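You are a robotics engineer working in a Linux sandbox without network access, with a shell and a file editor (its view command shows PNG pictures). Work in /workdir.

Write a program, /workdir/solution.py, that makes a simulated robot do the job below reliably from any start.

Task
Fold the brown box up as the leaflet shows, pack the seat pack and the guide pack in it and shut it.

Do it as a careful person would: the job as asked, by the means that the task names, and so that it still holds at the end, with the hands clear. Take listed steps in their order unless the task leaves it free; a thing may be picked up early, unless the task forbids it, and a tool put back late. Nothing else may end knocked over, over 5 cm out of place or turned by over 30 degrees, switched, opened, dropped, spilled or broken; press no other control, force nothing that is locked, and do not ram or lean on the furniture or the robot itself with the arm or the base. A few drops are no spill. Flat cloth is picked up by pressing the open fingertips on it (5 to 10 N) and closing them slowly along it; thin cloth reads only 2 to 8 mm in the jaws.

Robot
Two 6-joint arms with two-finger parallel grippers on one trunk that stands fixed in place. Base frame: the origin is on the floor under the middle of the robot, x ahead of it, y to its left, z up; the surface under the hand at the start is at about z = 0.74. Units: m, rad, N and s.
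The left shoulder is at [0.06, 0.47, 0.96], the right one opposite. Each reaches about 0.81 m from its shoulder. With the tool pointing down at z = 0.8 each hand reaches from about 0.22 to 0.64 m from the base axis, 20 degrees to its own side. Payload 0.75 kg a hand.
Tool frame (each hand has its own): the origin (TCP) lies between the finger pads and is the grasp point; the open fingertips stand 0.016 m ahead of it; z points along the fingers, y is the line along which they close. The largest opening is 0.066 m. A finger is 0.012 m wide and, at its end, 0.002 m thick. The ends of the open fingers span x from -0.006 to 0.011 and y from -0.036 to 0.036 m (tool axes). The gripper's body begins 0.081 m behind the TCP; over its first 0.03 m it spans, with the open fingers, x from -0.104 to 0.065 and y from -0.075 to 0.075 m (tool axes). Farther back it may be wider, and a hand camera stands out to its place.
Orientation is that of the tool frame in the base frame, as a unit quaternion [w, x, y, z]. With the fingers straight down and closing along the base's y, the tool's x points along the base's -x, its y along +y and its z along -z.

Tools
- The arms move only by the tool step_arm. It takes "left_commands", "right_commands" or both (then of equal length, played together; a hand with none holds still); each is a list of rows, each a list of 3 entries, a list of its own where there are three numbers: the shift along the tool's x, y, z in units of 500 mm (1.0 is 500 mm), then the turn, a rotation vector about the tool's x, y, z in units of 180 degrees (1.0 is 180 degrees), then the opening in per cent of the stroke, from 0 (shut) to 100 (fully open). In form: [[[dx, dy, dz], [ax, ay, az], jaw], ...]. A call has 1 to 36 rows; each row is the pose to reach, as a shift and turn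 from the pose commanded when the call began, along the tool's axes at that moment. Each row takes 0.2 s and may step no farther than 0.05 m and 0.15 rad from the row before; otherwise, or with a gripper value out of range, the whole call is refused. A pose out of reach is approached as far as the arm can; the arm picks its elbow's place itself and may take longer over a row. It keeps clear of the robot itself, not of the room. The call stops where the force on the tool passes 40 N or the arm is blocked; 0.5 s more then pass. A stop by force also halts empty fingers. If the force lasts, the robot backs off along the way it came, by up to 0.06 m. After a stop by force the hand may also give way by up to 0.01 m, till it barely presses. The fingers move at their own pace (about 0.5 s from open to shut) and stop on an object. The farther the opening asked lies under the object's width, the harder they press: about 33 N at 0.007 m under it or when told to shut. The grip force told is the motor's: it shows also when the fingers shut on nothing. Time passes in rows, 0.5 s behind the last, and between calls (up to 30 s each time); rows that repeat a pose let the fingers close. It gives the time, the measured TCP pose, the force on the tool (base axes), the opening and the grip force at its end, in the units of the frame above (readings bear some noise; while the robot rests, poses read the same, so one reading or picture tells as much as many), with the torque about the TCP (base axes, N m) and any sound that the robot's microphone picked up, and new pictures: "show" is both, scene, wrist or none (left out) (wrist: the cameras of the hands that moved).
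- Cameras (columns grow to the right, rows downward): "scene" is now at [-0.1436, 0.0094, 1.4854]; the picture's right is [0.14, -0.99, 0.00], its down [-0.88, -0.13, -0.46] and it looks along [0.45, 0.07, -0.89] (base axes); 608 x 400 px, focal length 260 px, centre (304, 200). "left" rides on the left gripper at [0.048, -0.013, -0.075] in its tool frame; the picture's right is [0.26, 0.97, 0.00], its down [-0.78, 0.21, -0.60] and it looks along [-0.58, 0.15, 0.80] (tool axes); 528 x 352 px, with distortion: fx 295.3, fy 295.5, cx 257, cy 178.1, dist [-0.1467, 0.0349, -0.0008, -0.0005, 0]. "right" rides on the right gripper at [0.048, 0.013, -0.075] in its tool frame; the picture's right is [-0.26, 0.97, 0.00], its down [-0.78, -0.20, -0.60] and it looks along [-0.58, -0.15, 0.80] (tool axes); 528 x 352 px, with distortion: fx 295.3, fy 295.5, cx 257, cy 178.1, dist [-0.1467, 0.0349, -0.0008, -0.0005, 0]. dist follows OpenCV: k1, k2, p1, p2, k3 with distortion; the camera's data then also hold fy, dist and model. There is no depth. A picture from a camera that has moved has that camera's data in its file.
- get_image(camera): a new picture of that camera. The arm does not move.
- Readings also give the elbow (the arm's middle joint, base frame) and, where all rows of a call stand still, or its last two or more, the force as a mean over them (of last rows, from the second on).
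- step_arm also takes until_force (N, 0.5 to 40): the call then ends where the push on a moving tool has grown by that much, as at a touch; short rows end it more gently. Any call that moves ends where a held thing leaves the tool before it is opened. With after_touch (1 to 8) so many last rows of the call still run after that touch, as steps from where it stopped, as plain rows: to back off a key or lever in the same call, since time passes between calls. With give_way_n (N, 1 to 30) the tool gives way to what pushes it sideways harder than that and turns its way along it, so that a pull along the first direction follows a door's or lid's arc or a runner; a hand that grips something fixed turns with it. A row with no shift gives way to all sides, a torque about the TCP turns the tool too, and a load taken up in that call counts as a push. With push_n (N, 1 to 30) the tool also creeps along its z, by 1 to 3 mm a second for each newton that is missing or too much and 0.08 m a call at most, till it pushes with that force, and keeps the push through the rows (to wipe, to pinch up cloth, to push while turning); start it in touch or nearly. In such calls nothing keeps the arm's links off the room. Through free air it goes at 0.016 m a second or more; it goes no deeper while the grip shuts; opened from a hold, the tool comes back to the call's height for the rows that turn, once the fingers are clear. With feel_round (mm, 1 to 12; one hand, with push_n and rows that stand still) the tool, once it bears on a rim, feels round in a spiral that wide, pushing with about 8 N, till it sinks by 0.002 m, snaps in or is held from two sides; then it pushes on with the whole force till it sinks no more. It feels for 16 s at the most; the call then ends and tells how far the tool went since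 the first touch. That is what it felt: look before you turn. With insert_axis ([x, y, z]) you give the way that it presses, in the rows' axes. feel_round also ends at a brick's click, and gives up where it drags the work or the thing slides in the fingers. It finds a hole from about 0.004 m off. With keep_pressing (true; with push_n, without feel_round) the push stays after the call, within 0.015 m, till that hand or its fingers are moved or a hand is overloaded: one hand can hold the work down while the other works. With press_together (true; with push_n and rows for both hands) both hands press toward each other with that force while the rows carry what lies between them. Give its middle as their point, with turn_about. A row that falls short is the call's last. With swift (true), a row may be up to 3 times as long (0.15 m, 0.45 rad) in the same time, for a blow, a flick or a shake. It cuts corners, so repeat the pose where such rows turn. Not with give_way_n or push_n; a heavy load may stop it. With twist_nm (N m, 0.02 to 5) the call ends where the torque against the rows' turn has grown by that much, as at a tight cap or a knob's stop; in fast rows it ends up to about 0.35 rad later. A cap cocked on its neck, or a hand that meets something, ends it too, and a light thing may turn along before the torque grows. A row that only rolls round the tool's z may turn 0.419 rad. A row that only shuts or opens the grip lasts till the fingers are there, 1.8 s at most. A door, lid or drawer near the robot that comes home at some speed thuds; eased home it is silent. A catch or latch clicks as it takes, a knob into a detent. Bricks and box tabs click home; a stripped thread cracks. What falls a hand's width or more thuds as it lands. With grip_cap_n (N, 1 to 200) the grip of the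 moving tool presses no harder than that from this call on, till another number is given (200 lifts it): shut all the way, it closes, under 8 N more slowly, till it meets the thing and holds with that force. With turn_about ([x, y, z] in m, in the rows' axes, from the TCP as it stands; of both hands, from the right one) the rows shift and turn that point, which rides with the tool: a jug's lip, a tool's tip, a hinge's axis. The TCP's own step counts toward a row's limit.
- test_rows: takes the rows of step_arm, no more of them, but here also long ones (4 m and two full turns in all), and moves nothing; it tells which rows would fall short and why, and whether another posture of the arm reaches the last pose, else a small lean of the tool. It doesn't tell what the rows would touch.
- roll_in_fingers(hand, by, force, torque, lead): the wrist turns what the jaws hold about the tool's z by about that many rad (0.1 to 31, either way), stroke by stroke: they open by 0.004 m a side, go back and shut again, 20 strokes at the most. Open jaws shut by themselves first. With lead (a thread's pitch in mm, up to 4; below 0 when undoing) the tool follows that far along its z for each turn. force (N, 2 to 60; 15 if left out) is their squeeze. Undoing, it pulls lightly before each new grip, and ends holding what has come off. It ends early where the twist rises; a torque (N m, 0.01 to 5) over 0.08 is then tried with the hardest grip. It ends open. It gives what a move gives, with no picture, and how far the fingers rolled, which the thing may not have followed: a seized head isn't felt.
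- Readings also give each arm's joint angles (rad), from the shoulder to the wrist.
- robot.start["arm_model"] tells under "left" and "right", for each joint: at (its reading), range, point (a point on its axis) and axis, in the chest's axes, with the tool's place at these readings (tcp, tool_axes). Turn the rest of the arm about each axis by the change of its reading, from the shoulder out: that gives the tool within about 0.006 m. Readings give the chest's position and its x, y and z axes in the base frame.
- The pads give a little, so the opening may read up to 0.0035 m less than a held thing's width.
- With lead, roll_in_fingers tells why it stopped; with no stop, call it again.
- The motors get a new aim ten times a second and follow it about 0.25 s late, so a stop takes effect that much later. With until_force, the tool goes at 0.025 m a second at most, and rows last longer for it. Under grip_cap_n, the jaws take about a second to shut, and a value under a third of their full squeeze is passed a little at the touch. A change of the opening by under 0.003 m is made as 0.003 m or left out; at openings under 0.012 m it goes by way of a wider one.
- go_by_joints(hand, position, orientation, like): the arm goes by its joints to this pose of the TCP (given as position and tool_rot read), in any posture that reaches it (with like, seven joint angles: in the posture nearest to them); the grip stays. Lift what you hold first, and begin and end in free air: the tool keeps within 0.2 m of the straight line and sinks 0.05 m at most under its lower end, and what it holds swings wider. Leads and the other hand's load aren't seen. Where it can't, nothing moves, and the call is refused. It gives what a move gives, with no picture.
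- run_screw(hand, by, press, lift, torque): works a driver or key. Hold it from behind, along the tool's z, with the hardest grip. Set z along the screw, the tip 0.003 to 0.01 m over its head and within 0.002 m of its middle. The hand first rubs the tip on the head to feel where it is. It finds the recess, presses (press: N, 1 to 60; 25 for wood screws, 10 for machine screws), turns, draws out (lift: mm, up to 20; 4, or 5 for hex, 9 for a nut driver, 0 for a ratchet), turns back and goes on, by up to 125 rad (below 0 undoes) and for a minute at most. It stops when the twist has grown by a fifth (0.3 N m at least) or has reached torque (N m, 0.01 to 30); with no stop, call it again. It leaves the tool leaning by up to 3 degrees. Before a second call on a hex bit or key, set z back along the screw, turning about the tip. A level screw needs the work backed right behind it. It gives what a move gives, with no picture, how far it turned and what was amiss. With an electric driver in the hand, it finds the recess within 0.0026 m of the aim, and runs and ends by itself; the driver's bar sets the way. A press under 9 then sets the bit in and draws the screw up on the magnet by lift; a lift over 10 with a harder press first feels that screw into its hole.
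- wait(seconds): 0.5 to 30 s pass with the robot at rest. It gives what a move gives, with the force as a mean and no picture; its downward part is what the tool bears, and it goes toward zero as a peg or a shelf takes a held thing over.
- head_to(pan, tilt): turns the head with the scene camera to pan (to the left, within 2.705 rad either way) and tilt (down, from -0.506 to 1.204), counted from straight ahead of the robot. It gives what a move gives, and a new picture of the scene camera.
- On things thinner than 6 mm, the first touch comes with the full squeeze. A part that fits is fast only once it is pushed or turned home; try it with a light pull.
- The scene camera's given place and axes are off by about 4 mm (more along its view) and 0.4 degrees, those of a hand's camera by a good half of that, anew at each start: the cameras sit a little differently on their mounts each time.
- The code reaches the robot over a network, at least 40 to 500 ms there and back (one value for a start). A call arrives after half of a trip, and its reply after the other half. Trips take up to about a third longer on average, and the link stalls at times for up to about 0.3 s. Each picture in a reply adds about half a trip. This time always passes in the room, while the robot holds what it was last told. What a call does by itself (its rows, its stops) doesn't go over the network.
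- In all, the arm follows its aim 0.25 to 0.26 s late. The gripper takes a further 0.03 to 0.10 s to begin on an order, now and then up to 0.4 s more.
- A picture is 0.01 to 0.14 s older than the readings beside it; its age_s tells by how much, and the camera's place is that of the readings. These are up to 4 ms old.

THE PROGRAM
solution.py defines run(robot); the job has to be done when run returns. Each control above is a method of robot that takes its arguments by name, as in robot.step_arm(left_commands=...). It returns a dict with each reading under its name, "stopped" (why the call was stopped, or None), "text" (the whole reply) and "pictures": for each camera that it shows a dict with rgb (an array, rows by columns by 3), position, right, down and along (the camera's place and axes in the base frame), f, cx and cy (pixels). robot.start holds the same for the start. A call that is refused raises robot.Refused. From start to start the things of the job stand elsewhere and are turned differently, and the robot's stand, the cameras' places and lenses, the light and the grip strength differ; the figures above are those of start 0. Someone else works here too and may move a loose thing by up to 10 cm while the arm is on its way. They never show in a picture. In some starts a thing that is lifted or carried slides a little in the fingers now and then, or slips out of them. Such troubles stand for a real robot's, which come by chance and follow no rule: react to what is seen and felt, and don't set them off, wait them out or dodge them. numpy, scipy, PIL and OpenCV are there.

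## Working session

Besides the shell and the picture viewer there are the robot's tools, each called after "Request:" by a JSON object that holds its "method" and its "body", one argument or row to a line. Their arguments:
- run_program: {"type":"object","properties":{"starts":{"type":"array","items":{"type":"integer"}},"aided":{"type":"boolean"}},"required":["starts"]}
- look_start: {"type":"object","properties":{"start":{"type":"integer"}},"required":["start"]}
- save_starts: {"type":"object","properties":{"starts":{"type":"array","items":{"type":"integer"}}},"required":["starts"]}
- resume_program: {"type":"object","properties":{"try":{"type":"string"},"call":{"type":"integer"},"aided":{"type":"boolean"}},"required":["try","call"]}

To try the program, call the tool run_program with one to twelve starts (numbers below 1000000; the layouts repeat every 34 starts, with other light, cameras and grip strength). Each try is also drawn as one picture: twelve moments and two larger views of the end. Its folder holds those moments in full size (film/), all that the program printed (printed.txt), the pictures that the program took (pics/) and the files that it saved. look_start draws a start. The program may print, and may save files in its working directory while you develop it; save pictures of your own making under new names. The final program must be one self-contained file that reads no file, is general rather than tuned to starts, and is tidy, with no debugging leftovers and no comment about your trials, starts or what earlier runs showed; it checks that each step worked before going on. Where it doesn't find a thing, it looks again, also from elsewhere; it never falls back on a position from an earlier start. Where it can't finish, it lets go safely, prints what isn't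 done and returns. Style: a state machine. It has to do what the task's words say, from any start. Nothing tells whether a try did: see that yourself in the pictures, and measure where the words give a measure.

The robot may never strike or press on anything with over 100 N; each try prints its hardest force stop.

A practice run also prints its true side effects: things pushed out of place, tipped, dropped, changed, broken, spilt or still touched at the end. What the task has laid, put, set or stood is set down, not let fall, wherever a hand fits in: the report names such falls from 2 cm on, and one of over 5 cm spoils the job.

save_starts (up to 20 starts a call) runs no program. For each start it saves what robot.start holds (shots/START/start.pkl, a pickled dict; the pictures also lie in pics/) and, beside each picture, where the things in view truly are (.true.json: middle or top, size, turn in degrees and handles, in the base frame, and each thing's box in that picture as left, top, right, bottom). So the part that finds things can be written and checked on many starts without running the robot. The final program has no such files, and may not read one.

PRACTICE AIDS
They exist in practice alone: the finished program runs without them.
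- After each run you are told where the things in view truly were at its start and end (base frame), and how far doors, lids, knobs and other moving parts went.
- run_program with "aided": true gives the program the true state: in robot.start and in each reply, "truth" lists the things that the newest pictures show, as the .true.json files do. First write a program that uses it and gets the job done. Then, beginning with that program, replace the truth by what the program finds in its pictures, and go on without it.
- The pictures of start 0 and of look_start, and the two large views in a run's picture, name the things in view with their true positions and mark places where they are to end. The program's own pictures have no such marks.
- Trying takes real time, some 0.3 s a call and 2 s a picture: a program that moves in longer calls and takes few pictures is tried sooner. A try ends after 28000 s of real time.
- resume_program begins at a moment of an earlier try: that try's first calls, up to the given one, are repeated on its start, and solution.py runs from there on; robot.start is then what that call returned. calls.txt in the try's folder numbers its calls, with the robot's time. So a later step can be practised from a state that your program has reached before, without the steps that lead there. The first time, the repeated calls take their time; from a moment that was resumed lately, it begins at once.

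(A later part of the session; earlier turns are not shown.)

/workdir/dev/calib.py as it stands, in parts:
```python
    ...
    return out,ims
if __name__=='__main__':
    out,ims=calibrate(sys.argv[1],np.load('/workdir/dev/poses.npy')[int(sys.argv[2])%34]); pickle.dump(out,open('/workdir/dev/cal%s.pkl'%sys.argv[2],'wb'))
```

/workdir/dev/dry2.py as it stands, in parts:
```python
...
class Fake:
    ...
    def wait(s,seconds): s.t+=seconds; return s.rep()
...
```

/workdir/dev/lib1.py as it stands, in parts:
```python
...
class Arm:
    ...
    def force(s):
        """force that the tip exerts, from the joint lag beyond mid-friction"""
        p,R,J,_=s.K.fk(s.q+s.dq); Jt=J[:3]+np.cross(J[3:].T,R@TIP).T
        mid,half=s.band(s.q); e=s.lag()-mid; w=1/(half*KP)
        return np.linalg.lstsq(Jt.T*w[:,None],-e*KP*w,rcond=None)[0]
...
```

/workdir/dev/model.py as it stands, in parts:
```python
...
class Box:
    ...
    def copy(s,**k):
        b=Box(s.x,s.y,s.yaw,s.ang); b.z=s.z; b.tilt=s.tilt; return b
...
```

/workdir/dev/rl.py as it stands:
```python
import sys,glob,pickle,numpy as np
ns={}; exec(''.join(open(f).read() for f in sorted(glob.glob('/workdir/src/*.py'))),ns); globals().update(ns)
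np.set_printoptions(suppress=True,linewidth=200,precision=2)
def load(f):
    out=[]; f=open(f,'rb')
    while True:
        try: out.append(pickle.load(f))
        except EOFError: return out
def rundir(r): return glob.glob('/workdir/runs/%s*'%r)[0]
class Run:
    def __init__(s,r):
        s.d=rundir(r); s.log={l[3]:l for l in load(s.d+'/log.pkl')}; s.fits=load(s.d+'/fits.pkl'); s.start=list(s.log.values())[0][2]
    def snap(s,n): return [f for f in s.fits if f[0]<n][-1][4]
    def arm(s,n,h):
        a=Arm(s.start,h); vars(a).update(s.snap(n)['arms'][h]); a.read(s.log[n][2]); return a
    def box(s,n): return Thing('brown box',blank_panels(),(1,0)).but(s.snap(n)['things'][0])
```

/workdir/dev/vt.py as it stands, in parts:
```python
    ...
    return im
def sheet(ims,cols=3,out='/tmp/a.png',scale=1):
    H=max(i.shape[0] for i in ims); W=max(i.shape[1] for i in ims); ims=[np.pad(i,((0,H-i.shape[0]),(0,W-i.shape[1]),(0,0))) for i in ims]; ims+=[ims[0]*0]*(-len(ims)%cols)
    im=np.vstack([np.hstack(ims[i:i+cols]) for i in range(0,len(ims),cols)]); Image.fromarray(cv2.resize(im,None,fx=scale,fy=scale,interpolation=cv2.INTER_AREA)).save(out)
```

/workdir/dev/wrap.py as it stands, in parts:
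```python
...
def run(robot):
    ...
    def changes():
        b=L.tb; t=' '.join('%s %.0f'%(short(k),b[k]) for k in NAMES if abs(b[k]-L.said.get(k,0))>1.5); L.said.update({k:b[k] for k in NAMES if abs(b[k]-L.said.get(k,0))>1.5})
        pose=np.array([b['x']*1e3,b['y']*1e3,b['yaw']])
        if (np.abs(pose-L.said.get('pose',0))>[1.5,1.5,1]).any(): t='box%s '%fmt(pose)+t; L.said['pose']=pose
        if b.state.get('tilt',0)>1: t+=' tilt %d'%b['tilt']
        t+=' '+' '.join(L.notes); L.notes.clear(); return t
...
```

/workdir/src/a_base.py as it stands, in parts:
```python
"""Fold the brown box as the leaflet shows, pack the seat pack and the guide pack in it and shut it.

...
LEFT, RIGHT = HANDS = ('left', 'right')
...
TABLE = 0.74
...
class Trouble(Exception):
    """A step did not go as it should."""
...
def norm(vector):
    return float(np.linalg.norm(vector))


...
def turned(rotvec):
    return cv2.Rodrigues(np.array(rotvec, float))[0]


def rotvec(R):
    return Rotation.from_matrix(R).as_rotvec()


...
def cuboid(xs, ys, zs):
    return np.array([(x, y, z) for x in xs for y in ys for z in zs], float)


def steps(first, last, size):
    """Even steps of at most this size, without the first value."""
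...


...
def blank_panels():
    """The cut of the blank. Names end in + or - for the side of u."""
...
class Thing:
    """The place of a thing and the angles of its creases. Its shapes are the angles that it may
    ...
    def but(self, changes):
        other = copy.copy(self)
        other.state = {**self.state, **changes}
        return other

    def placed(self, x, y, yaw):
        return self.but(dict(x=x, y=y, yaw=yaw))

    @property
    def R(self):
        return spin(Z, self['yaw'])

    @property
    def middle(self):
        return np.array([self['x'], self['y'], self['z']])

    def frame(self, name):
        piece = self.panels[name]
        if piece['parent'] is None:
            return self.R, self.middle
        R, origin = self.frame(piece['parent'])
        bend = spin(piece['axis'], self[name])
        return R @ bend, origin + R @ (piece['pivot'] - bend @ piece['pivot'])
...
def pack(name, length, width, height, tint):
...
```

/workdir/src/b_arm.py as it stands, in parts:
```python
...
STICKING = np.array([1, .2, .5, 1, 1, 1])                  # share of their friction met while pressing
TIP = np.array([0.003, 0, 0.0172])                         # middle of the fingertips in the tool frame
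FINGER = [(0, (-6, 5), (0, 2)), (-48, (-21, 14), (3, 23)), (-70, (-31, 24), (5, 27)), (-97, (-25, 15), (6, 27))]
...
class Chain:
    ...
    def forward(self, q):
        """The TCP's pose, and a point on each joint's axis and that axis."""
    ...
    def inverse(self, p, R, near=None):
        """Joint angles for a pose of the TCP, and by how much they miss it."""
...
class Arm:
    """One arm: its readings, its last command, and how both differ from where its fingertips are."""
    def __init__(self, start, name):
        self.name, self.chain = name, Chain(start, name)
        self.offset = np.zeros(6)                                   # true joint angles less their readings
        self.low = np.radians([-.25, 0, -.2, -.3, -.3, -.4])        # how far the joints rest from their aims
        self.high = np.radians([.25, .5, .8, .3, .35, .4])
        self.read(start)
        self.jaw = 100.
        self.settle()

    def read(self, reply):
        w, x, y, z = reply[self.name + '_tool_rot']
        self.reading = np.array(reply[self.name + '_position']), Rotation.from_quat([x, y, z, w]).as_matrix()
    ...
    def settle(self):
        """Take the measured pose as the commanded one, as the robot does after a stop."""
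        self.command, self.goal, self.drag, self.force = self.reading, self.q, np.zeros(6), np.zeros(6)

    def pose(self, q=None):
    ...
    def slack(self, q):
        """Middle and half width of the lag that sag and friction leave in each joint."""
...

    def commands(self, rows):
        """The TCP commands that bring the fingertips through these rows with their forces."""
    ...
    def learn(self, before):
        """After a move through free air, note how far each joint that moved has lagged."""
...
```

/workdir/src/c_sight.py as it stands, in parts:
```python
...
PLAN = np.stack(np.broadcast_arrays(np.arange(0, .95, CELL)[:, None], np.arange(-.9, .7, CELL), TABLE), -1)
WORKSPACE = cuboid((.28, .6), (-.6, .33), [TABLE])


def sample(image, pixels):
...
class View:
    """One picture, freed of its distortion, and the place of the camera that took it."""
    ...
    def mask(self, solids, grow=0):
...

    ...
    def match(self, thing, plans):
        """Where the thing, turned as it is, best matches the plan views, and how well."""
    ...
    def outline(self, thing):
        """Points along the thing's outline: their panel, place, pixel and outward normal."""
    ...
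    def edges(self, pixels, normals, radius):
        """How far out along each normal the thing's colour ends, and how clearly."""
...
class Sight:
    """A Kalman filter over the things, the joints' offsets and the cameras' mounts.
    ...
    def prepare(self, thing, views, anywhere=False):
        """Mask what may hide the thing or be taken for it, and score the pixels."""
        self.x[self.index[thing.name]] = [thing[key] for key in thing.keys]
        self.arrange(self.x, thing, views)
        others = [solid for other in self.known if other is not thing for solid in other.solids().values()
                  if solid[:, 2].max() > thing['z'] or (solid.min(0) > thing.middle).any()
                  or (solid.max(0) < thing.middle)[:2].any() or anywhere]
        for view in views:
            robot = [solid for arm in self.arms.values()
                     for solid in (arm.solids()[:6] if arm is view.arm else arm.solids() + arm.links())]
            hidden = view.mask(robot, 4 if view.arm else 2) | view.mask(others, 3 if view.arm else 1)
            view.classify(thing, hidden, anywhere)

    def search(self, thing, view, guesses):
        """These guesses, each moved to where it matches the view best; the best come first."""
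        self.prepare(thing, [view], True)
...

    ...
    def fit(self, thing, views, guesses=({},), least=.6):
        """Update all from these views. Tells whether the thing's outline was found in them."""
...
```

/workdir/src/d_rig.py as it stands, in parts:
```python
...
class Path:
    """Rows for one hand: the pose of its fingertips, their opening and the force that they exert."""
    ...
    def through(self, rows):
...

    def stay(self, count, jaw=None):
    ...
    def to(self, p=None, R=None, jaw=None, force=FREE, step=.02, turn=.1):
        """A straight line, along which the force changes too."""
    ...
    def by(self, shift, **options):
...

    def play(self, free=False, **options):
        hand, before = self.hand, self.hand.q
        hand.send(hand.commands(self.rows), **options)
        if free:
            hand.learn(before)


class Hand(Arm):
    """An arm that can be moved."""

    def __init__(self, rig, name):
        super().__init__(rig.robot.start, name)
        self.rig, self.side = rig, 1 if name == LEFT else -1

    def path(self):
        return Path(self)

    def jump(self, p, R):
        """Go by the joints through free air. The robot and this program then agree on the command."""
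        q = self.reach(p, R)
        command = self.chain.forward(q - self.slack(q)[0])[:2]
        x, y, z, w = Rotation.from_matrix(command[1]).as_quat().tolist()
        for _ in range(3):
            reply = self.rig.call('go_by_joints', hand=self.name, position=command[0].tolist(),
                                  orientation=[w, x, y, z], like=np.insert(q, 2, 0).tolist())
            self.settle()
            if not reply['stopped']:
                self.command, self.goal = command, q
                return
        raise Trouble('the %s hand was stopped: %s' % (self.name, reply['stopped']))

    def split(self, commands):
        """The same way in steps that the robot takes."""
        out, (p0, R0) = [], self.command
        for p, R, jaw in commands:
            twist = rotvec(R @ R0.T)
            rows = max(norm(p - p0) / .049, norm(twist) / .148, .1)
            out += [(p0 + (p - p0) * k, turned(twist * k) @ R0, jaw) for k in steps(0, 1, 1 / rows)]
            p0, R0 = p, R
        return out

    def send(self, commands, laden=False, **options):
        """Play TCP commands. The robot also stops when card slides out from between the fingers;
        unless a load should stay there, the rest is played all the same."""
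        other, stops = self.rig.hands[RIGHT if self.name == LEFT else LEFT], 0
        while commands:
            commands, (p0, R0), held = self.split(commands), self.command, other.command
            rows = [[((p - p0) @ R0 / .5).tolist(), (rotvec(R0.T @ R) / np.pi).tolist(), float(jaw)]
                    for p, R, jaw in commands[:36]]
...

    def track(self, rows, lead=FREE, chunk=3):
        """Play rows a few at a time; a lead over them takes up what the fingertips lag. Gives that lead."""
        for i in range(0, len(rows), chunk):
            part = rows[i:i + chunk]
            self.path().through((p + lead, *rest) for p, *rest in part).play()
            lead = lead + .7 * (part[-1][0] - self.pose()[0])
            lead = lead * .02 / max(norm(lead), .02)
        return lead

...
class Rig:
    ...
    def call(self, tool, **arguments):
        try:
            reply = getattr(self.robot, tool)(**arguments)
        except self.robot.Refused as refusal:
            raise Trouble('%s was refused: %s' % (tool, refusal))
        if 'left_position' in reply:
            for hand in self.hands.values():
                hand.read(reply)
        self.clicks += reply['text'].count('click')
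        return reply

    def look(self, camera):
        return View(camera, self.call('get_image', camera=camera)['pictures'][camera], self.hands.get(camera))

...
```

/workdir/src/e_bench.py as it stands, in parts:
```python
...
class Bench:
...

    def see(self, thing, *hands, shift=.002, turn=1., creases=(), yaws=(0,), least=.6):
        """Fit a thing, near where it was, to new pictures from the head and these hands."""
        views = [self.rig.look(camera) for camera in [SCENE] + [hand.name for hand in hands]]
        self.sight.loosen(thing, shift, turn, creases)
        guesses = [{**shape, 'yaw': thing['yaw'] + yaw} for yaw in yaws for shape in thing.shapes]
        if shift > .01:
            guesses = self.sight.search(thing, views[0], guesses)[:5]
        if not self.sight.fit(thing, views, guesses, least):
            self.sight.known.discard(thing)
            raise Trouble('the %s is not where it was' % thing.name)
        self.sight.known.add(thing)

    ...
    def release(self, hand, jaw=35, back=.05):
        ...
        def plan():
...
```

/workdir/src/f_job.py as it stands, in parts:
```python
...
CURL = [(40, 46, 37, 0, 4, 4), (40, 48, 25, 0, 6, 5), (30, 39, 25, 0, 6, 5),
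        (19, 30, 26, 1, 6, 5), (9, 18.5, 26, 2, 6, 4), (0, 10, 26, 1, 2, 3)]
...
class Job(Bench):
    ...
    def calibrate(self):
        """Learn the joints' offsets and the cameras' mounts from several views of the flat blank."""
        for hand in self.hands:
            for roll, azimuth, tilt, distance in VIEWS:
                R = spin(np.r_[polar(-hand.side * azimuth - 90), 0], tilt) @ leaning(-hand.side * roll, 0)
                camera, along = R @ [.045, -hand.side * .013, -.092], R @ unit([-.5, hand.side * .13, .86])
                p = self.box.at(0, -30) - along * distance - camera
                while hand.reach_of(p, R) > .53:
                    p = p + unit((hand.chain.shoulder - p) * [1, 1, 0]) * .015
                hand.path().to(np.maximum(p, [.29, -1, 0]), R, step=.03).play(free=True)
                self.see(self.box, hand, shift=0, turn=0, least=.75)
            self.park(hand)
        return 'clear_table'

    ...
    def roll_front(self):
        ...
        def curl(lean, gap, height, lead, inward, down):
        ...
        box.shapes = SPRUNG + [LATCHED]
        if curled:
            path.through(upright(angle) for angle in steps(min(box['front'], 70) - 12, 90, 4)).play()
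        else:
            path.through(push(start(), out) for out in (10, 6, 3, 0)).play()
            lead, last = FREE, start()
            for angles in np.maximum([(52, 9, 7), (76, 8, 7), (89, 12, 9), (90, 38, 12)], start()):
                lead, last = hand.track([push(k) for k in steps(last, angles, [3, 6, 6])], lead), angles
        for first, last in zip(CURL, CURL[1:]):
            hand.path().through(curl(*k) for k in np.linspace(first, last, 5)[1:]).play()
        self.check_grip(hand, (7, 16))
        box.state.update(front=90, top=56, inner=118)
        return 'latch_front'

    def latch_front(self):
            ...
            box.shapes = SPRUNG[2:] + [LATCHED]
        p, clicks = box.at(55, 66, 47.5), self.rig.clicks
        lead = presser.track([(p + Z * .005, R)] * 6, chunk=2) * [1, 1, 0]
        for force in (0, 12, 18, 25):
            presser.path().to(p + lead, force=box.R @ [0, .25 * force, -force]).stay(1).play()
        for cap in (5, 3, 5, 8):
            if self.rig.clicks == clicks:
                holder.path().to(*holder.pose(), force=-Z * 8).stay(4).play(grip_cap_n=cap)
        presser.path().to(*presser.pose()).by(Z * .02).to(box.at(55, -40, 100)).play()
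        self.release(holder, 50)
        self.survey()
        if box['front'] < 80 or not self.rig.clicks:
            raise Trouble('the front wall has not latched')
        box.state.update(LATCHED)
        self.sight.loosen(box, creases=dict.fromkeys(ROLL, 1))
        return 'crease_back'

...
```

```bash
cd /workdir; cat > /tmp/f.py <<'E'
exec(open('/workdir/dev/rl.py').read())
import os
def pose(q,h):
    w,x,y,z=q[h+'_tool_rot']; return np.array(q[h+'_position']),Rotation.from_quat([x,y,z,w]).as_matrix()
for run,a,b in (('061_start12',286,292),('061_start6',300,306),('061_start6',147,153),('061_start6',183,188),('061_start12',310,319)):
    r=Run(run); print(run)
    for n in range(a,b):
        name,k,q,_=r.log[n]
        if 'left_position' not in q: continue
        print(n,name,[(x[0],len(k[x]),(np.array(k[x][-1][0])*500).round(1).tolist(),round(k[x][-1][2])) for x in k if 'commands' in x],'t',q['time_s'],'L',pose(q,'left')[0]*1e3,q['left_contact_force'],q['left_gripper_force'],'R',pose(q,'right')[0]*1e3,q['right_contact_force'],q['right_gripper_force'],(q['stopped'] or '')[:50])
E
python3 /tmp/f.py
```

```text
061_start12
286 step_arm [('l', 4, [1.9, 1.7, 17.6], 70)] t 622.4 L [344.3   2.7 788.9] [-5.6, 13.1, 9.3] 0.1 R [365.  -80.2 756.6] [3.4, 2.7, 12.6] 0.1 
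287 step_arm [('l', 4, [-1.4, 4.2, 2.5], 56)] t 623.8 L [347.3   2.5 787.3] [-7.7, 13.5, 8.2] 3.5 R [365.  -80.3 756.6] [1.9, 3.9, 13.9] 0.0 
288 step_arm [('l', 4, [-0.9, -2.0, -0.7], 41)] t 626.1 L [347.7   3.  787.8] [1.9, -4.4, 1.2] 1.7 R [365.  -80.7 756.9] [-0.2, -0.6, 2.9] 0.0 stopped in row 4 (left hand): the held thing left 
289 step_arm [('r', 1, [-9.4, -7.8, 8.6], 100)] t 627.9 L [347.7   4.2 787.3] [2.7, -5.3, 0.3] 0.1 R [365.1 -80.6 757. ] [0.6, 0.0, 2.9] 0.1 stopped in row 1 (left hand): the held thing left 
290 step_arm [('l', 9, [-7.7, -7.4, -69.8], 50)] t 630.3 L [339.4  18.9 842.9] [8.1, -16.2, -7.0] 0.1 R [365.1 -80.5 757.1] [1.1, 0.2, 1.1] 0.0 
291 step_arm [('l', 9, [-24.9, -34.3, -96.1], 50)] t 632.7 L [340.3  19.7 945.2] [0.9, -1.3, -8.1] 0.1 R [365.1 -80.5 757.2] [2.3, 2.1, 1.4] 0.1 
061_start6
300 step_arm [('l', 4, [5.1, 4.7, 19.3], 70)] t 715.8 L [349.7   8.1 789.2] [-6.1, 16.0, 11.5] 0.1 R [362.3 -80.7 755.6] [1.8, 2.0, 14.1] 0.1 
301 step_arm [('l', 4, [0.5, 0.9, 3.4], 56)] t 717.5 L [350.3   5.  787.7] [-9.7, 16.0, 8.7] 3.7 R [362.3 -80.8 755.6] [1.9, 2.3, 15.4] 0.1 
302 step_arm [('l', 4, [3.0, -3.0, 0.6], 41)] t 720.3 L [346.7   4.3 786.7] [-2.0, 4.7, 0.2] 4.7 R [362.1 -81.1 755.7] [1.1, 0.5, 3.4] 0.1 stopped in row 4 (left hand): the held thing left 
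303 step_arm [('r', 1, [-11.5, -6.2, 9.1], 100)] t 721.4 L [346.8   4.4 786.7] [-1.6, 3.7, -0.7] 4.9 R [362.1 -81.2 755.7] [11.1, 9.3, 9.3] 0.0 
304 step_arm [('l', 2, [4.0, -8.3, -0.4], 41)] t 722.6 L [347.1   3.7 787.6] [-7.8, 22.2, 1.0] 6.3 R [361.9 -81.6 755.8] [10.2, 7.1, 9.8] 0.2 
305 step_arm [('l', 4, [3.2, -1.7, -0.7], 22)] t 724.8 L [343.9   4.1 787.7] [-7.6, 23.0, 0.6] 7.8 R [362.3 -82.8 755.8] [7.0, 4.1, 10.8] 0.1 
061_start6
147 step_arm [('r', 8, [-1.0, -18.8, -5.6], 57)] t 301.2 L [ 304.   419.2 1018.1] [0.4, 0.5, -0.3] 0.0 R [ 331.1 -139.7  762.4] [-12.0, -10.1, 24.2] 3.5 
148 step_arm [('r', 11, [0.7, -19.1, -5.7], 46)] t 304.3 L [ 304.   419.2 1018.1] [0.5, 0.6, 1.1] 0.1 R [ 344.6 -139.2  765.4] [-18.8, -10.9, 26.5] 0.2 
149 step_arm [('r', 4, [-1.0, -3.7, -0.3], 35)] t 306.0 L [ 304.1  419.2 1018.1] [0.7, 0.3, 0.3] 0.0 R [ 344.7 -138.   767.4] [1.5, 1.4, 3.2] 1.0 stopped in row 4 (right hand): the force on the to
150 step_arm [('r', 9, [1.3, -0.2, -55.3], 50)] t 308.8 L [ 304.   419.2 1018.1] [-0.2, 0.2, 0.8] 0.0 R [ 376.  -135.   813.3] [-16.2, -12.1, 1.4] 0.2 
151 step_arm [('r', 10, [9.6, 84.1, -122.5], 50)] t 311.7 L [ 304.   419.2 1018.1] [0.5, -0.3, 0.3] 0.0 R [ 378.1 -133.7  942.4] [0.5, 2.3, -7.3] 0.0 
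152 step_arm [('l', 10, [-149.5, -170.5, 53.5], 100)] t 314.6 L [340.3 199.9 960.2] [-10.4, 11.0, -3.4] 0.0 R [ 378.1 -133.7  944.1] [3.0, 2.5, -6.5] 0.1 
061_start6
184 step_arm [('r', 10, [6.3, 5.5, 48.0], 100)] t 401.1 L [ 305.2  419.7 1018. ] [1.3, -0.1, 0.1] 0.1 R [ 401.1 -127.6  758.2] [7.2, 7.2, 10.5] 0.0 
185 step_arm [('r', 11, [81.2, 12.8, -9.1], 100)] t 402.7 L [ 305.2  419.7 1018. ] [2.7, -0.9, 3.9] 0.0 R [ 395.7 -144.8  758.2] [-4.5, -5.0, -0.4] 0.1 stopped in row 4 (right hand): the force on the to
186 step_arm [('r', 9, [-2.9, -3.8, -69.1], 100)] t 405.5 L [ 305.1  419.8 1017.8] [2.8, -2.0, 3.5] 0.1 R [ 399.3 -149.6  815.1] [11.2, 9.7, -8.6] 0.1 
187 step_arm [('r', 10, [-23.9, -4.2, -130.2], 100)] t 408.4 L [ 305.   419.9 1017.6] [2.4, -1.8, 2.7] 0.1 R [ 402.7 -148.3  944.8] [0.6, 1.2, -7.6] 0.0 
061_start12
310 step_arm [('l', 4, [1.7, 20.7, 13.2], 70)] t 675.7 L [341.3   1.4 786.7] [-2.5, 7.2, 8.5] 0.1 R [362.9 -82.1 756.5] [6.9, 6.0, 13.7] 0.1 
311 step_arm [('l', 4, [-0.6, 1.7, 2.8], 56)] t 677.8 L [344.4   1.9 783.1] [-0.2, -0.6, 0.0] 2.8 R [363.  -82.  756.7] [2.5, 0.6, 2.4] 0.0 stopped in row 4 (left hand): the held thing left 
312 step_arm [('r', 1, [-10.7, -7.2, 7.9], 100)] t 678.5 L [344.4   1.8 783.1] [-0.4, 0.0, -1.2] 3.7 R [362.9 -82.4 756.6] [4.1, 3.2, 7.4] 0.1 
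313 step_arm [('l', 2, [4.1, -5.8, -0.1], 56)] t 680.0 L [343.4   1.2 783. ] [-3.3, 8.9, -1.5] 2.3 R [362.8 -82.5 756.6] [3.5, 1.5, 7.8] 0.1 
314 step_arm [('l', 4, [-0.9, -1.7, -0.6], 41)] t 682.3 L [344.5  -0.1 789.4] [2.2, -2.8, 1.5] 5.5 R [363.  -82.8 756.8] [0.8, 0.2, 2.1] 0.2 stopped in row 4 (left hand): the held thing left 
315 step_arm [('r', 1, [-9.9, -7.3, 8.4], 100)] t 683.1 L [344.5  -0.  789.4] [2.0, -2.7, 1.1] 5.1 R [363.  -82.8 756.7] [10.7, 8.4, 8.6] 0.0 
316 step_arm [('l', 2, [4.0, -3.4, 2.5], 41)] t 684.1 L [344.5  -0.6 789.1] [1.6, 3.6, 4.3] 7.7 R [363.1 -83.1 756.6] [10.7, 7.4, 7.3] 0.0 
317 step_arm [('l', 4, [0.0, -2.2, -2.3], 22)] t 686.0 L [344.   -0.7 792.1] [-7.1, 22.5, 3.7] 10.3 R [363.  -84.1 756.6] [7.7, 4.6, 7.7] 0.0 
318 step_arm [('l', 4, [-1.2, 5.7, 0.4], 11)] t 687.4 L [342.2  -2.9 795.3] [-4.9, 13.7, 1.9] 15.1 R [362.9 -84.1 756.7] [8.0, 5.1, 8.2] 0.1 
```

```bash
cd /workdir; cat > /tmp/f.py <<'E'
exec(open('/workdir/dev/rl.py').read())
def test(run,a,b,show):
    r=Run(run); marks=dict(load(r.d+'/marks.pkl')); print(run,a)
    for rule in ('reading','rest','keepidle'):
        A={h:Arm(r.start,h) for h in HANDS}; C={}
        m0=marks[max(n for n in marks if n<a)]
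        for h in HANDS: vars(A[h]).update(m0['arms'][h]); C[h]=A[h].command
        out=[]
        for n in range(a,b+1):
            name,k,q,_=r.log[n]
            if 'left_position' not in q: continue
            for h in HANDS:
                A[h].read(q)
                if h+'_commands' in k:
                    d,w,j=k[h+'_commands'][-1]; p0,R0=C[h]; C[h]=(p0+R0@np.array(d)*.5,R0@turned(np.array(w)*np.pi))
                if q['stopped']:
                    if rule=='keepidle' and h+'_commands' not in k and not A[h].force.any(): continue
                    C[h]=A[h].reading if rule=='reading' else A[h].chain.forward(A[h].q-A[h].slack(A[h].q)[0])[:2]
                if n in show and h+'_commands' in k:
                    a_=A[h]; mid,half=a_.slack(a_.q); drag=marks[n]['arms'][h]['drag']; qc=a_.chain.inverse(*C[h],a_.q)[0]
                    p,R=a_.chain.forward(qc+mid-drag*half)[:2]; p1,R1=a_.chain.forward(a_.q)[:2]
                    out.append('%d%s %s %s'%(n,h[0],((p1+R1@TIP-p-R@TIP)*1e3).round(1),np.degrees(rotvec(R1@R.T)).round(1)))
        print('  ',rule,' | '.join(out))
test('061_start12',288,295,(291,293,294,295))
test('061_start6',302,330,(312,313,327,329,330))
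test('061_start6',149,153,(151,152,153))
test('061_start6',185,189,(187,188,189))
test('061_start6',249,252,(251,252))
test('061_start12',311,342,(324,325,341,342))
E
python3 /tmp/f.py
```

```text
061_start12 288
   reading 291l [-0.9 -0.4 11.7] [-0.9 -0.4 -0.5] | 293r [0.1 0.7 8. ] [ 0.6 -0.7  0.1] | 294l [ 1.8 -0.4  7.2] [-1.2 -0.7 -0.3] | 295r [-1.   0.6  6. ] [ 0.7 -0.7 -0.1]
   rest 291l [-2.7  1.1 -2.4] [ 0.4  0.3 -0.6] | 293r [-1.3 -0.9 -4. ] [-0.5  0.4  0.2] | 294l [ 0.5  0.7 -1.1] [ 0.1 -0.  -0.3] | 295r [-2.  -0.7  0.1] [-0.4  0.5 -0. ]
   keepidle 291l [-2.7  1.1 -2.4] [ 0.4  0.3 -0.6] | 293r [-1.3 -0.9 -4. ] [-0.5  0.4  0.2] | 294l [ 0.5  0.7 -1.1] [ 0.1 -0.  -0.3] | 295r [-2.  -0.7  0.1] [-0.4  0.5 -0. ]
061_start6 302
   reading 312r [3.2 2.6 7. ] [ 0.9 -0.8  0. ] | 313r [ 2.5  3.2 10.4] [ 0.6 -0.7 -0. ] | 327r [2.7 2.1 8.4] [ 0.9 -0.3  0.1] | 329l [ 0.1 -0.4  6.1] [-1.2 -0.7  0. ] | 330r [-0.8 -0.2  2.4] [ 0.9 -0.5 -0.1]
   rest 312r [-0.3 -1.2 -4.7] [-0.3  0.3  0. ] | 313r [-0.9 -0.6 -4.3] [-0.6  0.3 -0. ] | 327r [-0.2 -0.8 -4.2] [-0.3  0.7  0.1] | 329l [-0.5  0.8 -1.8] [ 0.2  0.2 -0.1] | 330r [-1.9 -1.1 -2.4] [-0.3  0.5 -0.1]
   keepidle 312r [-0.3 -1.2 -4.7] [-0.3  0.3  0. ] | 313r [-0.9 -0.6 -4.3] [-0.6  0.3 -0. ] | 327r [-0.2 -0.8 -4.2] [-0.3  0.7  0.1] | 329l [-0.5  0.8 -1.8] [ 0.2  0.2 -0.1] | 330r [-1.9 -1.1 -2.4] [-0.3  0.5 -0.1]
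061_start6 149
   reading 151r [1.9 1.  8.8] [ 0.8 -1.4 -0.2] | 152l [ 0.1 -1.9  5. ] [-0.5 -0.6 -0. ] | 153r [ 1.7 -0.8  2.9] [ 0.8 -1.2 -0.1]
   rest 151r [ 0.8 -0.5 -4.2] [-0.4 -0.  -0.2] | 152l [-2.  -1.1 -2.9] [-0.1  0.5  0. ] | 153r [ 1.3 -2.  -3.2] [-0.4  0.2 -0. ]
   keepidle 151r [ 0.8 -0.5 -4.2] [-0.4 -0.  -0.2] | 152l [-1.8 -0.8 -0.3] [-0.1 -0.  -0. ] | 153r [ 1.3 -2.  -3.2] [-0.4  0.2 -0. ]
061_start6 185
   reading 187r [2.8 2.  9.6] [ 0.7 -1.   0.1] | 188l [2.4 0.4 4.4] [ 0.1 -0.8 -0.4] | 189r [1.8 1.5 4.9] [ 0.5 -0.8  0.5]
   rest 187r [ 0.9  0.4 -2.2] [-0.4  0.1  0.1] | 188l [ 0.6  0.9 -2.5] [ 0.3  0.4 -0.3] | 189r [ 0.5  0.4 -0.6] [-0.6  0.3  0.5]
   keepidle 187r [ 0.9  0.4 -2.2] [-0.4  0.1  0.1] | 188l [ 0.1  0.7 -0.1] [ 0.   0.1 -0.5] | 189r [ 0.5  0.4 -0.6] [-0.6  0.3  0.5]
061_start6 249
   reading 251r [ 3.3 -3.1  6.1] [ 0.5 -0.9 -0.1] | 252r [ 0.6 -2.4  4.2] [ 0.5 -0.8 -0.3]
   rest 251r [ 1.4 -4.4 -3.2] [-0.4  0.1 -0.1] | 252r [-0.8 -3.3 -0.6] [-0.4  0.3 -0.3]
   keepidle 251r [ 1.4 -4.4 -3.2] [-0.4  0.1 -0.1] | 252r [-0.8 -3.3 -0.6] [-0.4  0.3 -0.3]
061_start12 311
   reading 324r [2.6 4.2 9.9] [ 0.8 -0.7  0.1] | 325r [ 3.7 -0.1  7.3] [ 0.2 -0.6 -0.1] | 341l [-2.3 -2.1  7.6] [-1.4 -0.5 -0. ] | 342r [-1.3  1.5  5.7] [ 0.8 -0.6 -0.2]
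   rest 324r [-1.1  0.4 -1.9] [-0.3  0.4  0.2] | 325r [-0.1 -3.8 -7.3] [-0.9  0.4 -0. ] | 341l [-3.1 -0.9 -0.3] [-0.   0.3 -0.1] | 342r [-2.3  0.3  0.2] [-0.3  0.5 -0.1]
   keepidle 324r [-1.1  0.4 -1.9] [-0.3  0.4  0.2] | 325r [-0.1 -3.8 -7.3] [-0.9  0.4 -0. ] | 341l [-3.1 -0.9 -0.3] [-0.   0.3 -0.1] | 342r [-2.3  0.3  0.2] [-0.3  0.5 -0.1]
```

```bash
cd /workdir; cat > dev/ov.py <<'E'
"""ov.py RUN CALL...: redo the fits that ended at these calls and draw them"""
import sys
exec(open('/workdir/dev/rl.py').read())
from PIL import Image
def overlay(view,thing):
    s=view.score; base=np.dstack([view.light]*3)*.7; base[...,0]+=np.maximum(s,0)*70; base[...,1]+=np.maximum(-s,0)*50; base[...,2]+=(s==0)*70
    im=np.clip(base,0,255).astype(np.uint8).copy(); o,P,px,n=view.outline(thing)
    if len(P)>3:
        miss,clear,known=view.edges(px,n,3)
        for p,m,c,k in zip(px,miss,clear,known): cv2.circle(im,tuple(np.round(p*16).astype(int).tolist()),16,(255,255,0) if c>.3 and abs(m)<2 else (255,0,255) if k else (0,0,0),-1,cv2.LINE_AA,4)
    return im
def sheet(ims,cols=3,out='/tmp/a.png',scale=1):
    H=max(i.shape[0] for i in ims); W=max(i.shape[1] for i in ims); ims=[np.pad(i,((0,H-i.shape[0]),(0,W-i.shape[1]),(0,0))) for i in ims]; ims+=[ims[0]*0]*(-len(ims)%cols)
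    im=np.vstack([np.hstack(ims[i:i+cols]) for i in range(0,len(ims),cols)]); Image.fromarray(cv2.resize(im,None,fx=scale,fy=scale,interpolation=cv2.INTER_AREA)).save(out)
def setup(r,n):
    _,name,cams,guesses,snap,tb=[f for f in r.fits if f[0]==n][-1]
    arms={h:Arm(r.start,h) for h in HANDS}; last=[r.log[k][2] for k in sorted(r.log) if k<=n and 'left_position' in r.log[k][2]][-1]
    for h,a in arms.items(): vars(a).update(snap['arms'][h]); a.read(last)
    things=[Thing('brown box',blank_panels(),(1,0)),pack('seat pack',78,42,24,(-1,-2)),pack('guide pack',60,46,20,(1,1))]
    S=Sight(arms,things); S.x,S.P=snap['x'].copy(),snap['P'].copy(); S.known={t for t in things if t.name in snap['known']}
    for t,st in zip(things,snap['things']): t.state=dict(st)
    views=[]
    for i,c in enumerate(cams):
        p=dict(r.log[n-len(cams)+1+i][2]['pictures'][c]); p['rgb']=cv2.imdecode(p['rgb'],1); views.append(View(c,p,arms.get(c)))
    return S,[t for t in things if t.name==name][0],views,guesses,tb
if __name__=='__main__':
    ims=[]
    for a in sys.argv[1:]:
        if not a.isdigit(): r=Run(a); continue
        S,t,views,guesses,tb=setup(r,int(a)); ok=S.fit(t,views,guesses,0); print(a,S.last['support'],S.last['count'],{k:round(v,3) for k,v in t.state.items() if abs(v)>.01})
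        ims+=[overlay(v,t) for v in views]
    sheet(ims,2 if len(ims) in(2,4) else 3,scale=1 if len(ims)<5 else .8)
E
python3 dev/ov.py 061_start20 23 061_start0 23
```

```text
23 0.6420454545454546 352 {'x': np.float64(0.344), 'y': np.float64(-0.167), 'z': np.float64(0.742), 'yaw': np.float64(-165.122), 'front': np.float64(0.038), 'top': np.float64(0.02), 'inner': np.float64(0.017), 'back ear+': np.float64(0.01), 'side-': np.float64(-0.017), 'back ear-': np.float64(0.012)}
23 0.7419354838709677 310 {'x': np.float64(0.411), 'y': np.float64(-0.206), 'z': np.float64(0.742), 'yaw': np.float64(-44.673), 'back': np.float64(0.01)}
```

View /tmp/a.png

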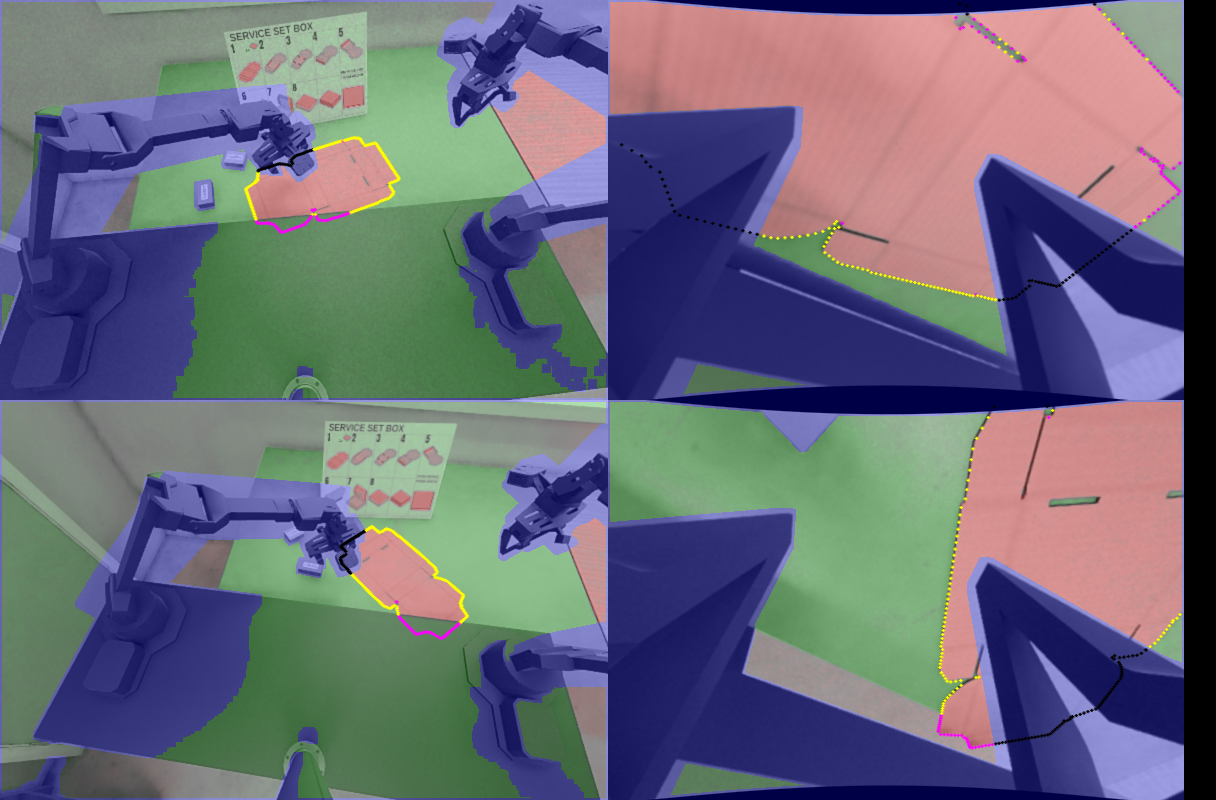

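```bash
cd /workdir; python3 - <<'E'
import re
def sub(f,a,b,n=1):
    s=open('src/'+f).read(); assert s.count(a)>=1,(f,a); assert n==0 or s.count(a)==n,(f,a,s.count(a)); open('src/'+f,'w').write(s.replace(a,b))
sub('c_sight.py',"WORKSPACE = cuboid((.28, .6), (-.6, .33), [TABLE])\n","WORKSPACE = cuboid((.28, .6), (-.6, .33), [TABLE])\nPLATE = cuboid((0, .187), (-.6, .6), (.775, .833))          # on which the arms stand\n")
sub('c_sight.py',"hidden = view.mask(robot, 4 if view.arm else 2)","hidden = view.mask(robot + [PLATE], 4 if view.arm else 2)")
sub('b_arm.py','''        """Take the measured pose as the commanded one, as the robot does after a stop."""
        self.command, self.goal, self.drag, self.force = self.reading, self.q, np.zeros(6), np.zeros(6)
''','''        """After a stop the robot commands the measured pose, raised by the arm's sag."""
        self.command = self.chain.forward(self.q - SAG * self.slack(self.q)[0])[:2]
        self.goal, self.drag, self.force = self.q, np.zeros(6), np.zeros(6)
''')
sub('b_arm.py',"TIP = np.array","SAG = .68                                                  # share of their mean lag that is due to weight\nTIP = np.array")
s=open('src/d_rig.py').read()
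a=s.index("    def play(self"); b=s.index("class Hand(Arm)")
s=s[:a]+'''    def play(self, free=False, laden=False, **options):
        """The robot stops both hands when card slides out from between the fingers, and when the
        joints' friction and a firm press add up to its limit. Neither is a fault: the rest is
        played all the same, after a stop by force more lightly."""
        hand, other = self.hand, self.hand.other
        rows, before, held = self.rows, hand.q, other.path().stay(1).rows
        for stops in range(5):
            both = {hand: rows, other: held} if stops and held[0][3].any() else {hand: rows}
            stop = hand.rig.send(both, **({} if stops else options))
            if not stop:
                return hand.learn(before) if free and not stops else None
            row, reason = stop
            pressing = max(norm(force[:3]) for *_, force in rows[max(row - 2, 0):row + 1] + held) > 8
            if not ('left the tool' in reason and not laden or 'force' in reason and pressing):
                break
            ease = .85 if 'force' in reason else 1
            rows = [(*place, force * ease) for *place, force in rows[max(row - 2, 0):]]
        raise Trouble(reason)


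'''+s[b:]
a=s.index("    def split(self"); b=s.index("    def track(self")
s=s[:a]+'''    def split(self, commands):
        """The same way in steps that the robot takes, each with the number of its row."""
        out, (p0, R0) = [], self.command
        for row, (p, R, jaw) in enumerate(commands):
            twist = rotvec(R @ R0.T)
            count = max(norm(p - p0) / .049, norm(twist) / .148, .1)
            out += [(p0 + (p - p0) * k, turned(twist * k) @ R0, jaw, row) for k in steps(0, 1, 1 / count)]
            p0, R0 = p, R
        return out

    def relative(self, commands):
        """These commands as the robot wants them. The last is the hand's command from now on."""
        (p0, R0), self.command, self.jaw = self.command, commands[-1][:2], commands[-1][2]
        return [[((p - p0) @ R0 / .5).tolist(), (rotvec(R0.T @ R) / np.pi).tolist(), float(jaw)]
                for p, R, jaw, _ in commands]

'''+s[b:]
s=s.replace('''    def path(self):
        return Path(self)
''','''    @property
    def other(self):
        return self.rig.hands[RIGHT if self.name == LEFT else LEFT]

    def path(self):
        return Path(self)
''')
s=s.replace('''            self.settle()
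            if not reply['stopped']:
                self.command, self.goal = command, q
''','''            if not reply['stopped']:
                self.settle()
                self.command, self.goal = command, q
''')
s=s.replace('''                hand.read(reply)
''','''                hand.read(reply)
                if reply['stopped']:
                    hand.settle()
''')
s=s.replace('''    def look(self, camera):''','''    def send(self, rows, **options):
        """Play the rows of one hand or of both. If that is stopped, gives the first hand's row and why."""
        plans = {hand: hand.split(hand.commands(rows[hand])) for hand in rows}
        count = max(map(len, plans.values()))
        plans = {hand: plan + plan[-1:] * (count - len(plan)) for hand, plan in plans.items()}
        for first in range(0, count, 36):
            parts = {hand.name + '_commands': hand.relative(plan[first:first + 36]) for hand, plan in plans.items()}
            reply = self.call('step_arm', **parts, **options)
            if reply['stopped']:
                row = re.search(r'in row (\\d+)', reply['stopped'])
                at = min(first + (int(row[1]) if row else 36), count) - 1
                return next(iter(plans.values()))[at][3], reply['stopped']
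            if 'out of reach' in reply['text']:
                raise Trouble('a pose is out of reach')
        return None

    def look(self, camera):''')
open('src/d_rig.py','w').write(s)
sub('f_job.py',"shift=0, turn=0, least=.75)","shift=0, turn=0)")
sub('e_bench.py',"yaws=(0,), least=.6):","yaws=(0,)):")
sub('e_bench.py',"views, guesses, least):","views, guesses):")
sub('f_job.py','''        for first, last in zip(CURL, CURL[1:]):
            hand.path().through(curl(*k) for k in np.linspace(first, last, 5)[1:]).play()
''','''        hand.path().through(curl(*k) for pair in zip(CURL, CURL[1:]) for k in np.linspace(*pair, 5)[1:]).play()
''')
E
grep -n "reading\|\.send(\|out of reach" src/*.py; grep -l "out of reach" runs/*/out.txt | head -3; python3 - <<'E'
import glob,pickle,re,collections
exec(open('/workdir/dev/rl.py').read())
seen=collections.Counter()
for f in sorted(glob.glob('/workdir/runs/0[3-6]*/log.pkl')):
    try: L=load(f)
    except Exception: continue
    for l in L:
        q=l[2]
        if q.get('stopped'): seen['STOP '+re.sub(r'[\d.]+','N',q['stopped'])]+=1
        for line in q.get('text','').split('\n'):
            if not re.match(r'(time_s|left_|right_|chest|head pan|(left|right) joints allow|stops so far|stopped)',line): seen[re.sub(r'-?[\d.]+','N',line)[:200]]+=1
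for k,v in seen.most_common(30): print(v,k)
E
```

```text
src/b_arm.py:4:JOINTS = [0, 1, 3, 4, 5, 6]                                # readings that belong to real joints
src/b_arm.py:75:    """One arm: its readings, its last command, and how both differ from where its fingertips are."""
src/b_arm.py:79:        self.offset = np.zeros(6)                                   # true joint angles less their readings
src/b_arm.py:88:        self.reading = np.array(reply[self.name + '_position']), Rotation.from_quat([x, y, z, w]).as_matrix()
src/b_arm.py:93:        error = np.r_[self.reading[0] - p, rotvec(self.reading[1] @ R.T)]
src/d_rig.py:56:            stop = hand.rig.send(both, **({} if stops else options))
src/d_rig.py:167:            if 'out of reach' in reply['text']:
src/d_rig.py:168:                raise Trouble('a pose is out of reach')
runs/023_start17/out.txt
runs/024_start17/out.txt
runs/025_start17/out.txt
1401 taken
13 STOP stopped in row N (left hand): the held thing left the tool; the commanded pose is now the measured one
6 STOP stopped in row N (right hand): the force on the tool passed its limit at N N (the readings are from after the stop); the commanded pose is now the measured one
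4 heard: click, click
1 STOP stopped in row N (left hand): the force on the tool passed its limit at N N (the readings are from after the stop); the commanded pose is now the measured one
```

```bash
cd /workdir; cat > /tmp/sub.py <<'E'
def sub(f,a,b,n=1):
    s=open('/workdir/src/'+f).read(); assert s.count(a)>=1,(f,a); assert n==0 or s.count(a)==n,(f,a,s.count(a)); open('/workdir/src/'+f,'w').write(s.replace(a,b))
E
cp /tmp/sub.py dev/sub.py; python3 - <<'E'
exec(open('/workdir/dev/sub.py').read())
sub('b_arm.py',"        self.reading = np.array(reply[self.name + '_position']), Rotation.from_quat([x, y, z, w]).as_matrix()\n","        place, turn = np.array(reply[self.name + '_position']), Rotation.from_quat([x, y, z, w]).as_matrix()\n")
sub('b_arm.py',"np.r_[self.reading[0] - p, rotvec(self.reading[1] @ R.T)]","np.r_[place - p, rotvec(turn @ R.T)]")
sub('f_job.py','''        presser.path().to(*presser.pose()).by(Z * .02).to(box.at(55, -40, 100)).play()
        self.release(holder, 50)
''','''        self.release(holder, 50)
        presser.path().to(force=-Z * 25).stay(2).play()
        self.rig.wait(20)
        presser.path().to(*presser.pose()).play()
        presser.path().by(Z * .02).to(box.at(55, -40, 100)).play()
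''')
E
grep -h "out of reach" runs/023_start17/out.txt | head -2 | cut -c1-300; sed -i "s/abs(b\[k\]-L.said.get(k,0))>1.5/abs(b[k]-L.said.get(k,0))>(.9 if k=='top' else 1.5)/g" dev/wrap.py; python3 dev/build.py from=055_start0:224 until=pack
```

```text
None right hand out of reach, approached as far as the arm can: row 2 (row 2: the arm would meet the robot's body; short by 0.005 m and 0.0 rad)
None right hand out of reach, approached as far as the arm can: row 3 (row 3: the arm would meet the robot's body; short by 0.004 m and 0.0 rad)
built
```

Request:
{"method": "resume_program", "body": {
  "try": "055_start0",
  "call": 224,
  "aided": true
}}

```text
start 0: the program ran to its end; ended at 899 s after 125 calls; force stops 0; side effects: none; picture: runs/062_start0/film.png
truly, at the start (base frame, m): brown box middle [0.401, -0.208, 0.741], turned 135.0 degrees; seat pack middle [0.349, 0.057, 0.752], turned -95.0 degrees; brown box inside top [0.4, -0.209, 0.743], turned 135.0 degrees; guide pack middle [0.487, 0.136, 0.75], turned -49.0 degrees; brown box back wall middle [0.335, -0.274, 0.741], turned to -0.0 degrees (shut 90.0, open 0.0); brown box left back ear middle [0.409, -0.346, 0.741], turned to 0.0 degrees (shut 90.0, open 0.0); brown box lid middle [0.273, -0.336, 0.741], turned to 0.0 degrees (shut 90.0, open 0.0); brown box left side middle [0.474, -0.281, 0.741], turned to 0.0 degrees (shut 90.0, open 0.0); brown box left lid wing middle [0.337, -0.404, 0.741], turned to 0.0 degrees (shut 90.0, open 0.0); brown box right back ear middle [0.263, -0.201, 0.741], turned to 0.0 degrees (shut 90.0, open 0.0); brown box right side middle [0.329, -0.135, 0.741], turned to 0.0 degrees (shut 90.0, open 0.0); brown box right lid wing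 middle [0.205, -0.272, 0.741], turned to 0.0 degrees (shut 90.0, open 0.0); brown box front wall middle [0.467, -0.142, 0.741], turned to -0.0 degrees (shut 90.0, open 0.0); brown box lid flap middle [0.214, -0.395, 0.741], turned to 0.0 degrees (shut 90.0, open 0.0); brown box left front ear middle [0.542, -0.214, 0.741], turned to -0.0 degrees (shut 90.0, open 0.0); brown box wall top middle [0.485, -0.124, 0.741], turned to -0.0 degrees (shut 90.0, open 0.0)
truly, at the end (base frame, m): brown box middle [0.367, 0.025, 0.741], turned 180.0 degrees; seat pack middle [0.345, 0.25, 0.752], turned -91.0 degrees; brown box inside top [0.367, 0.023, 0.743], turned 180.0 degrees; guide pack middle [0.485, 0.247, 0.75], turned -91.0 degrees; brown box right front ear middle [0.313, 0.093, 0.763], turned to 89.6 degrees (shut 90.0, open 0.0); brown box wall top middle [0.367, 0.093, 0.785], turned to 75.0 degrees (shut 90.0, open 0.0); brown box inner wall middle [0.367, 0.09, 0.765], turned to 103.7 degrees (shut 90.0, open 0.0); brown box front wall middle [0.367, 0.097, 0.763], turned to 89.6 degrees (shut 90.0, open 0.0); brown box right side middle [0.285, 0.025, 0.763], turned to 89.5 degrees (shut 90.0, open 0.0); brown box right back ear middle [0.309, -0.044, 0.763], turned to 87.0 degrees (shut 90.0, open 0.0); brown box left side middle [0.449, 0.025, 0.763], turned to 89.5 degrees (shut 90.0, open 0.0); brown box back wall middle [0.367, -0.066, 0.751], turned to 27.3 degrees (shut 90.0, open 0.0); brown box left back ear middle [0.424, -0.045, 0.763], turned to 87.1 degrees (shut 90.0, open 0.0); brown box right lid wing middle [0.288, -0.139, 0.807], turned to 85.9 degrees (shut 90.0, open 0.0); brown box lid middle [0.366, -0.144, 0.792], turned to -0.2 degrees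 (shut 90.0, open 0.0); brown box lid flap middle [0.366, -0.198, 0.838], turned to 79.3 degrees (shut 90.0, open 0.0)
truly, parts that move: brown box back wall turns from 90 (shut) to 0 (open) degrees: -0 at the start, -0.9 to 74.2 on the way, 27.3 at the end; brown box left back ear turns from 90 (shut) to 0 (open) degrees: 0 at the start, 0 to 88.4 on the way, 87.1 at the end; brown box lid turns from 90 (shut) to 0 (open) degrees: 0 at the start, -2 to 3.2 on the way, -0.2 at the end; brown box left side turns from 90 (shut) to 0 (open) degrees: 0 at the start, 0 to 89.7 on the way, 89.5 at the end; brown box left lid wing turns from 90 (shut) to 0 (open) degrees: 0 at the start, 0 to 144.6 on the way, 85.9 at the end; brown box right back ear turns from 90 (shut) to 0 (open) degrees: 0 at the start, 0 to 88.4 on the way, 87 at the end; brown box right side turns from 90 (shut) to 0 (open) degrees: 0 at the start, 0 to 89.7 on the way, 89.5 at the end; brown box right lid wing turns from 90 (shut) to 0 (open) degrees: 0 at the start, -0.2 to 145.1 on the way, 85.9 at the end
```

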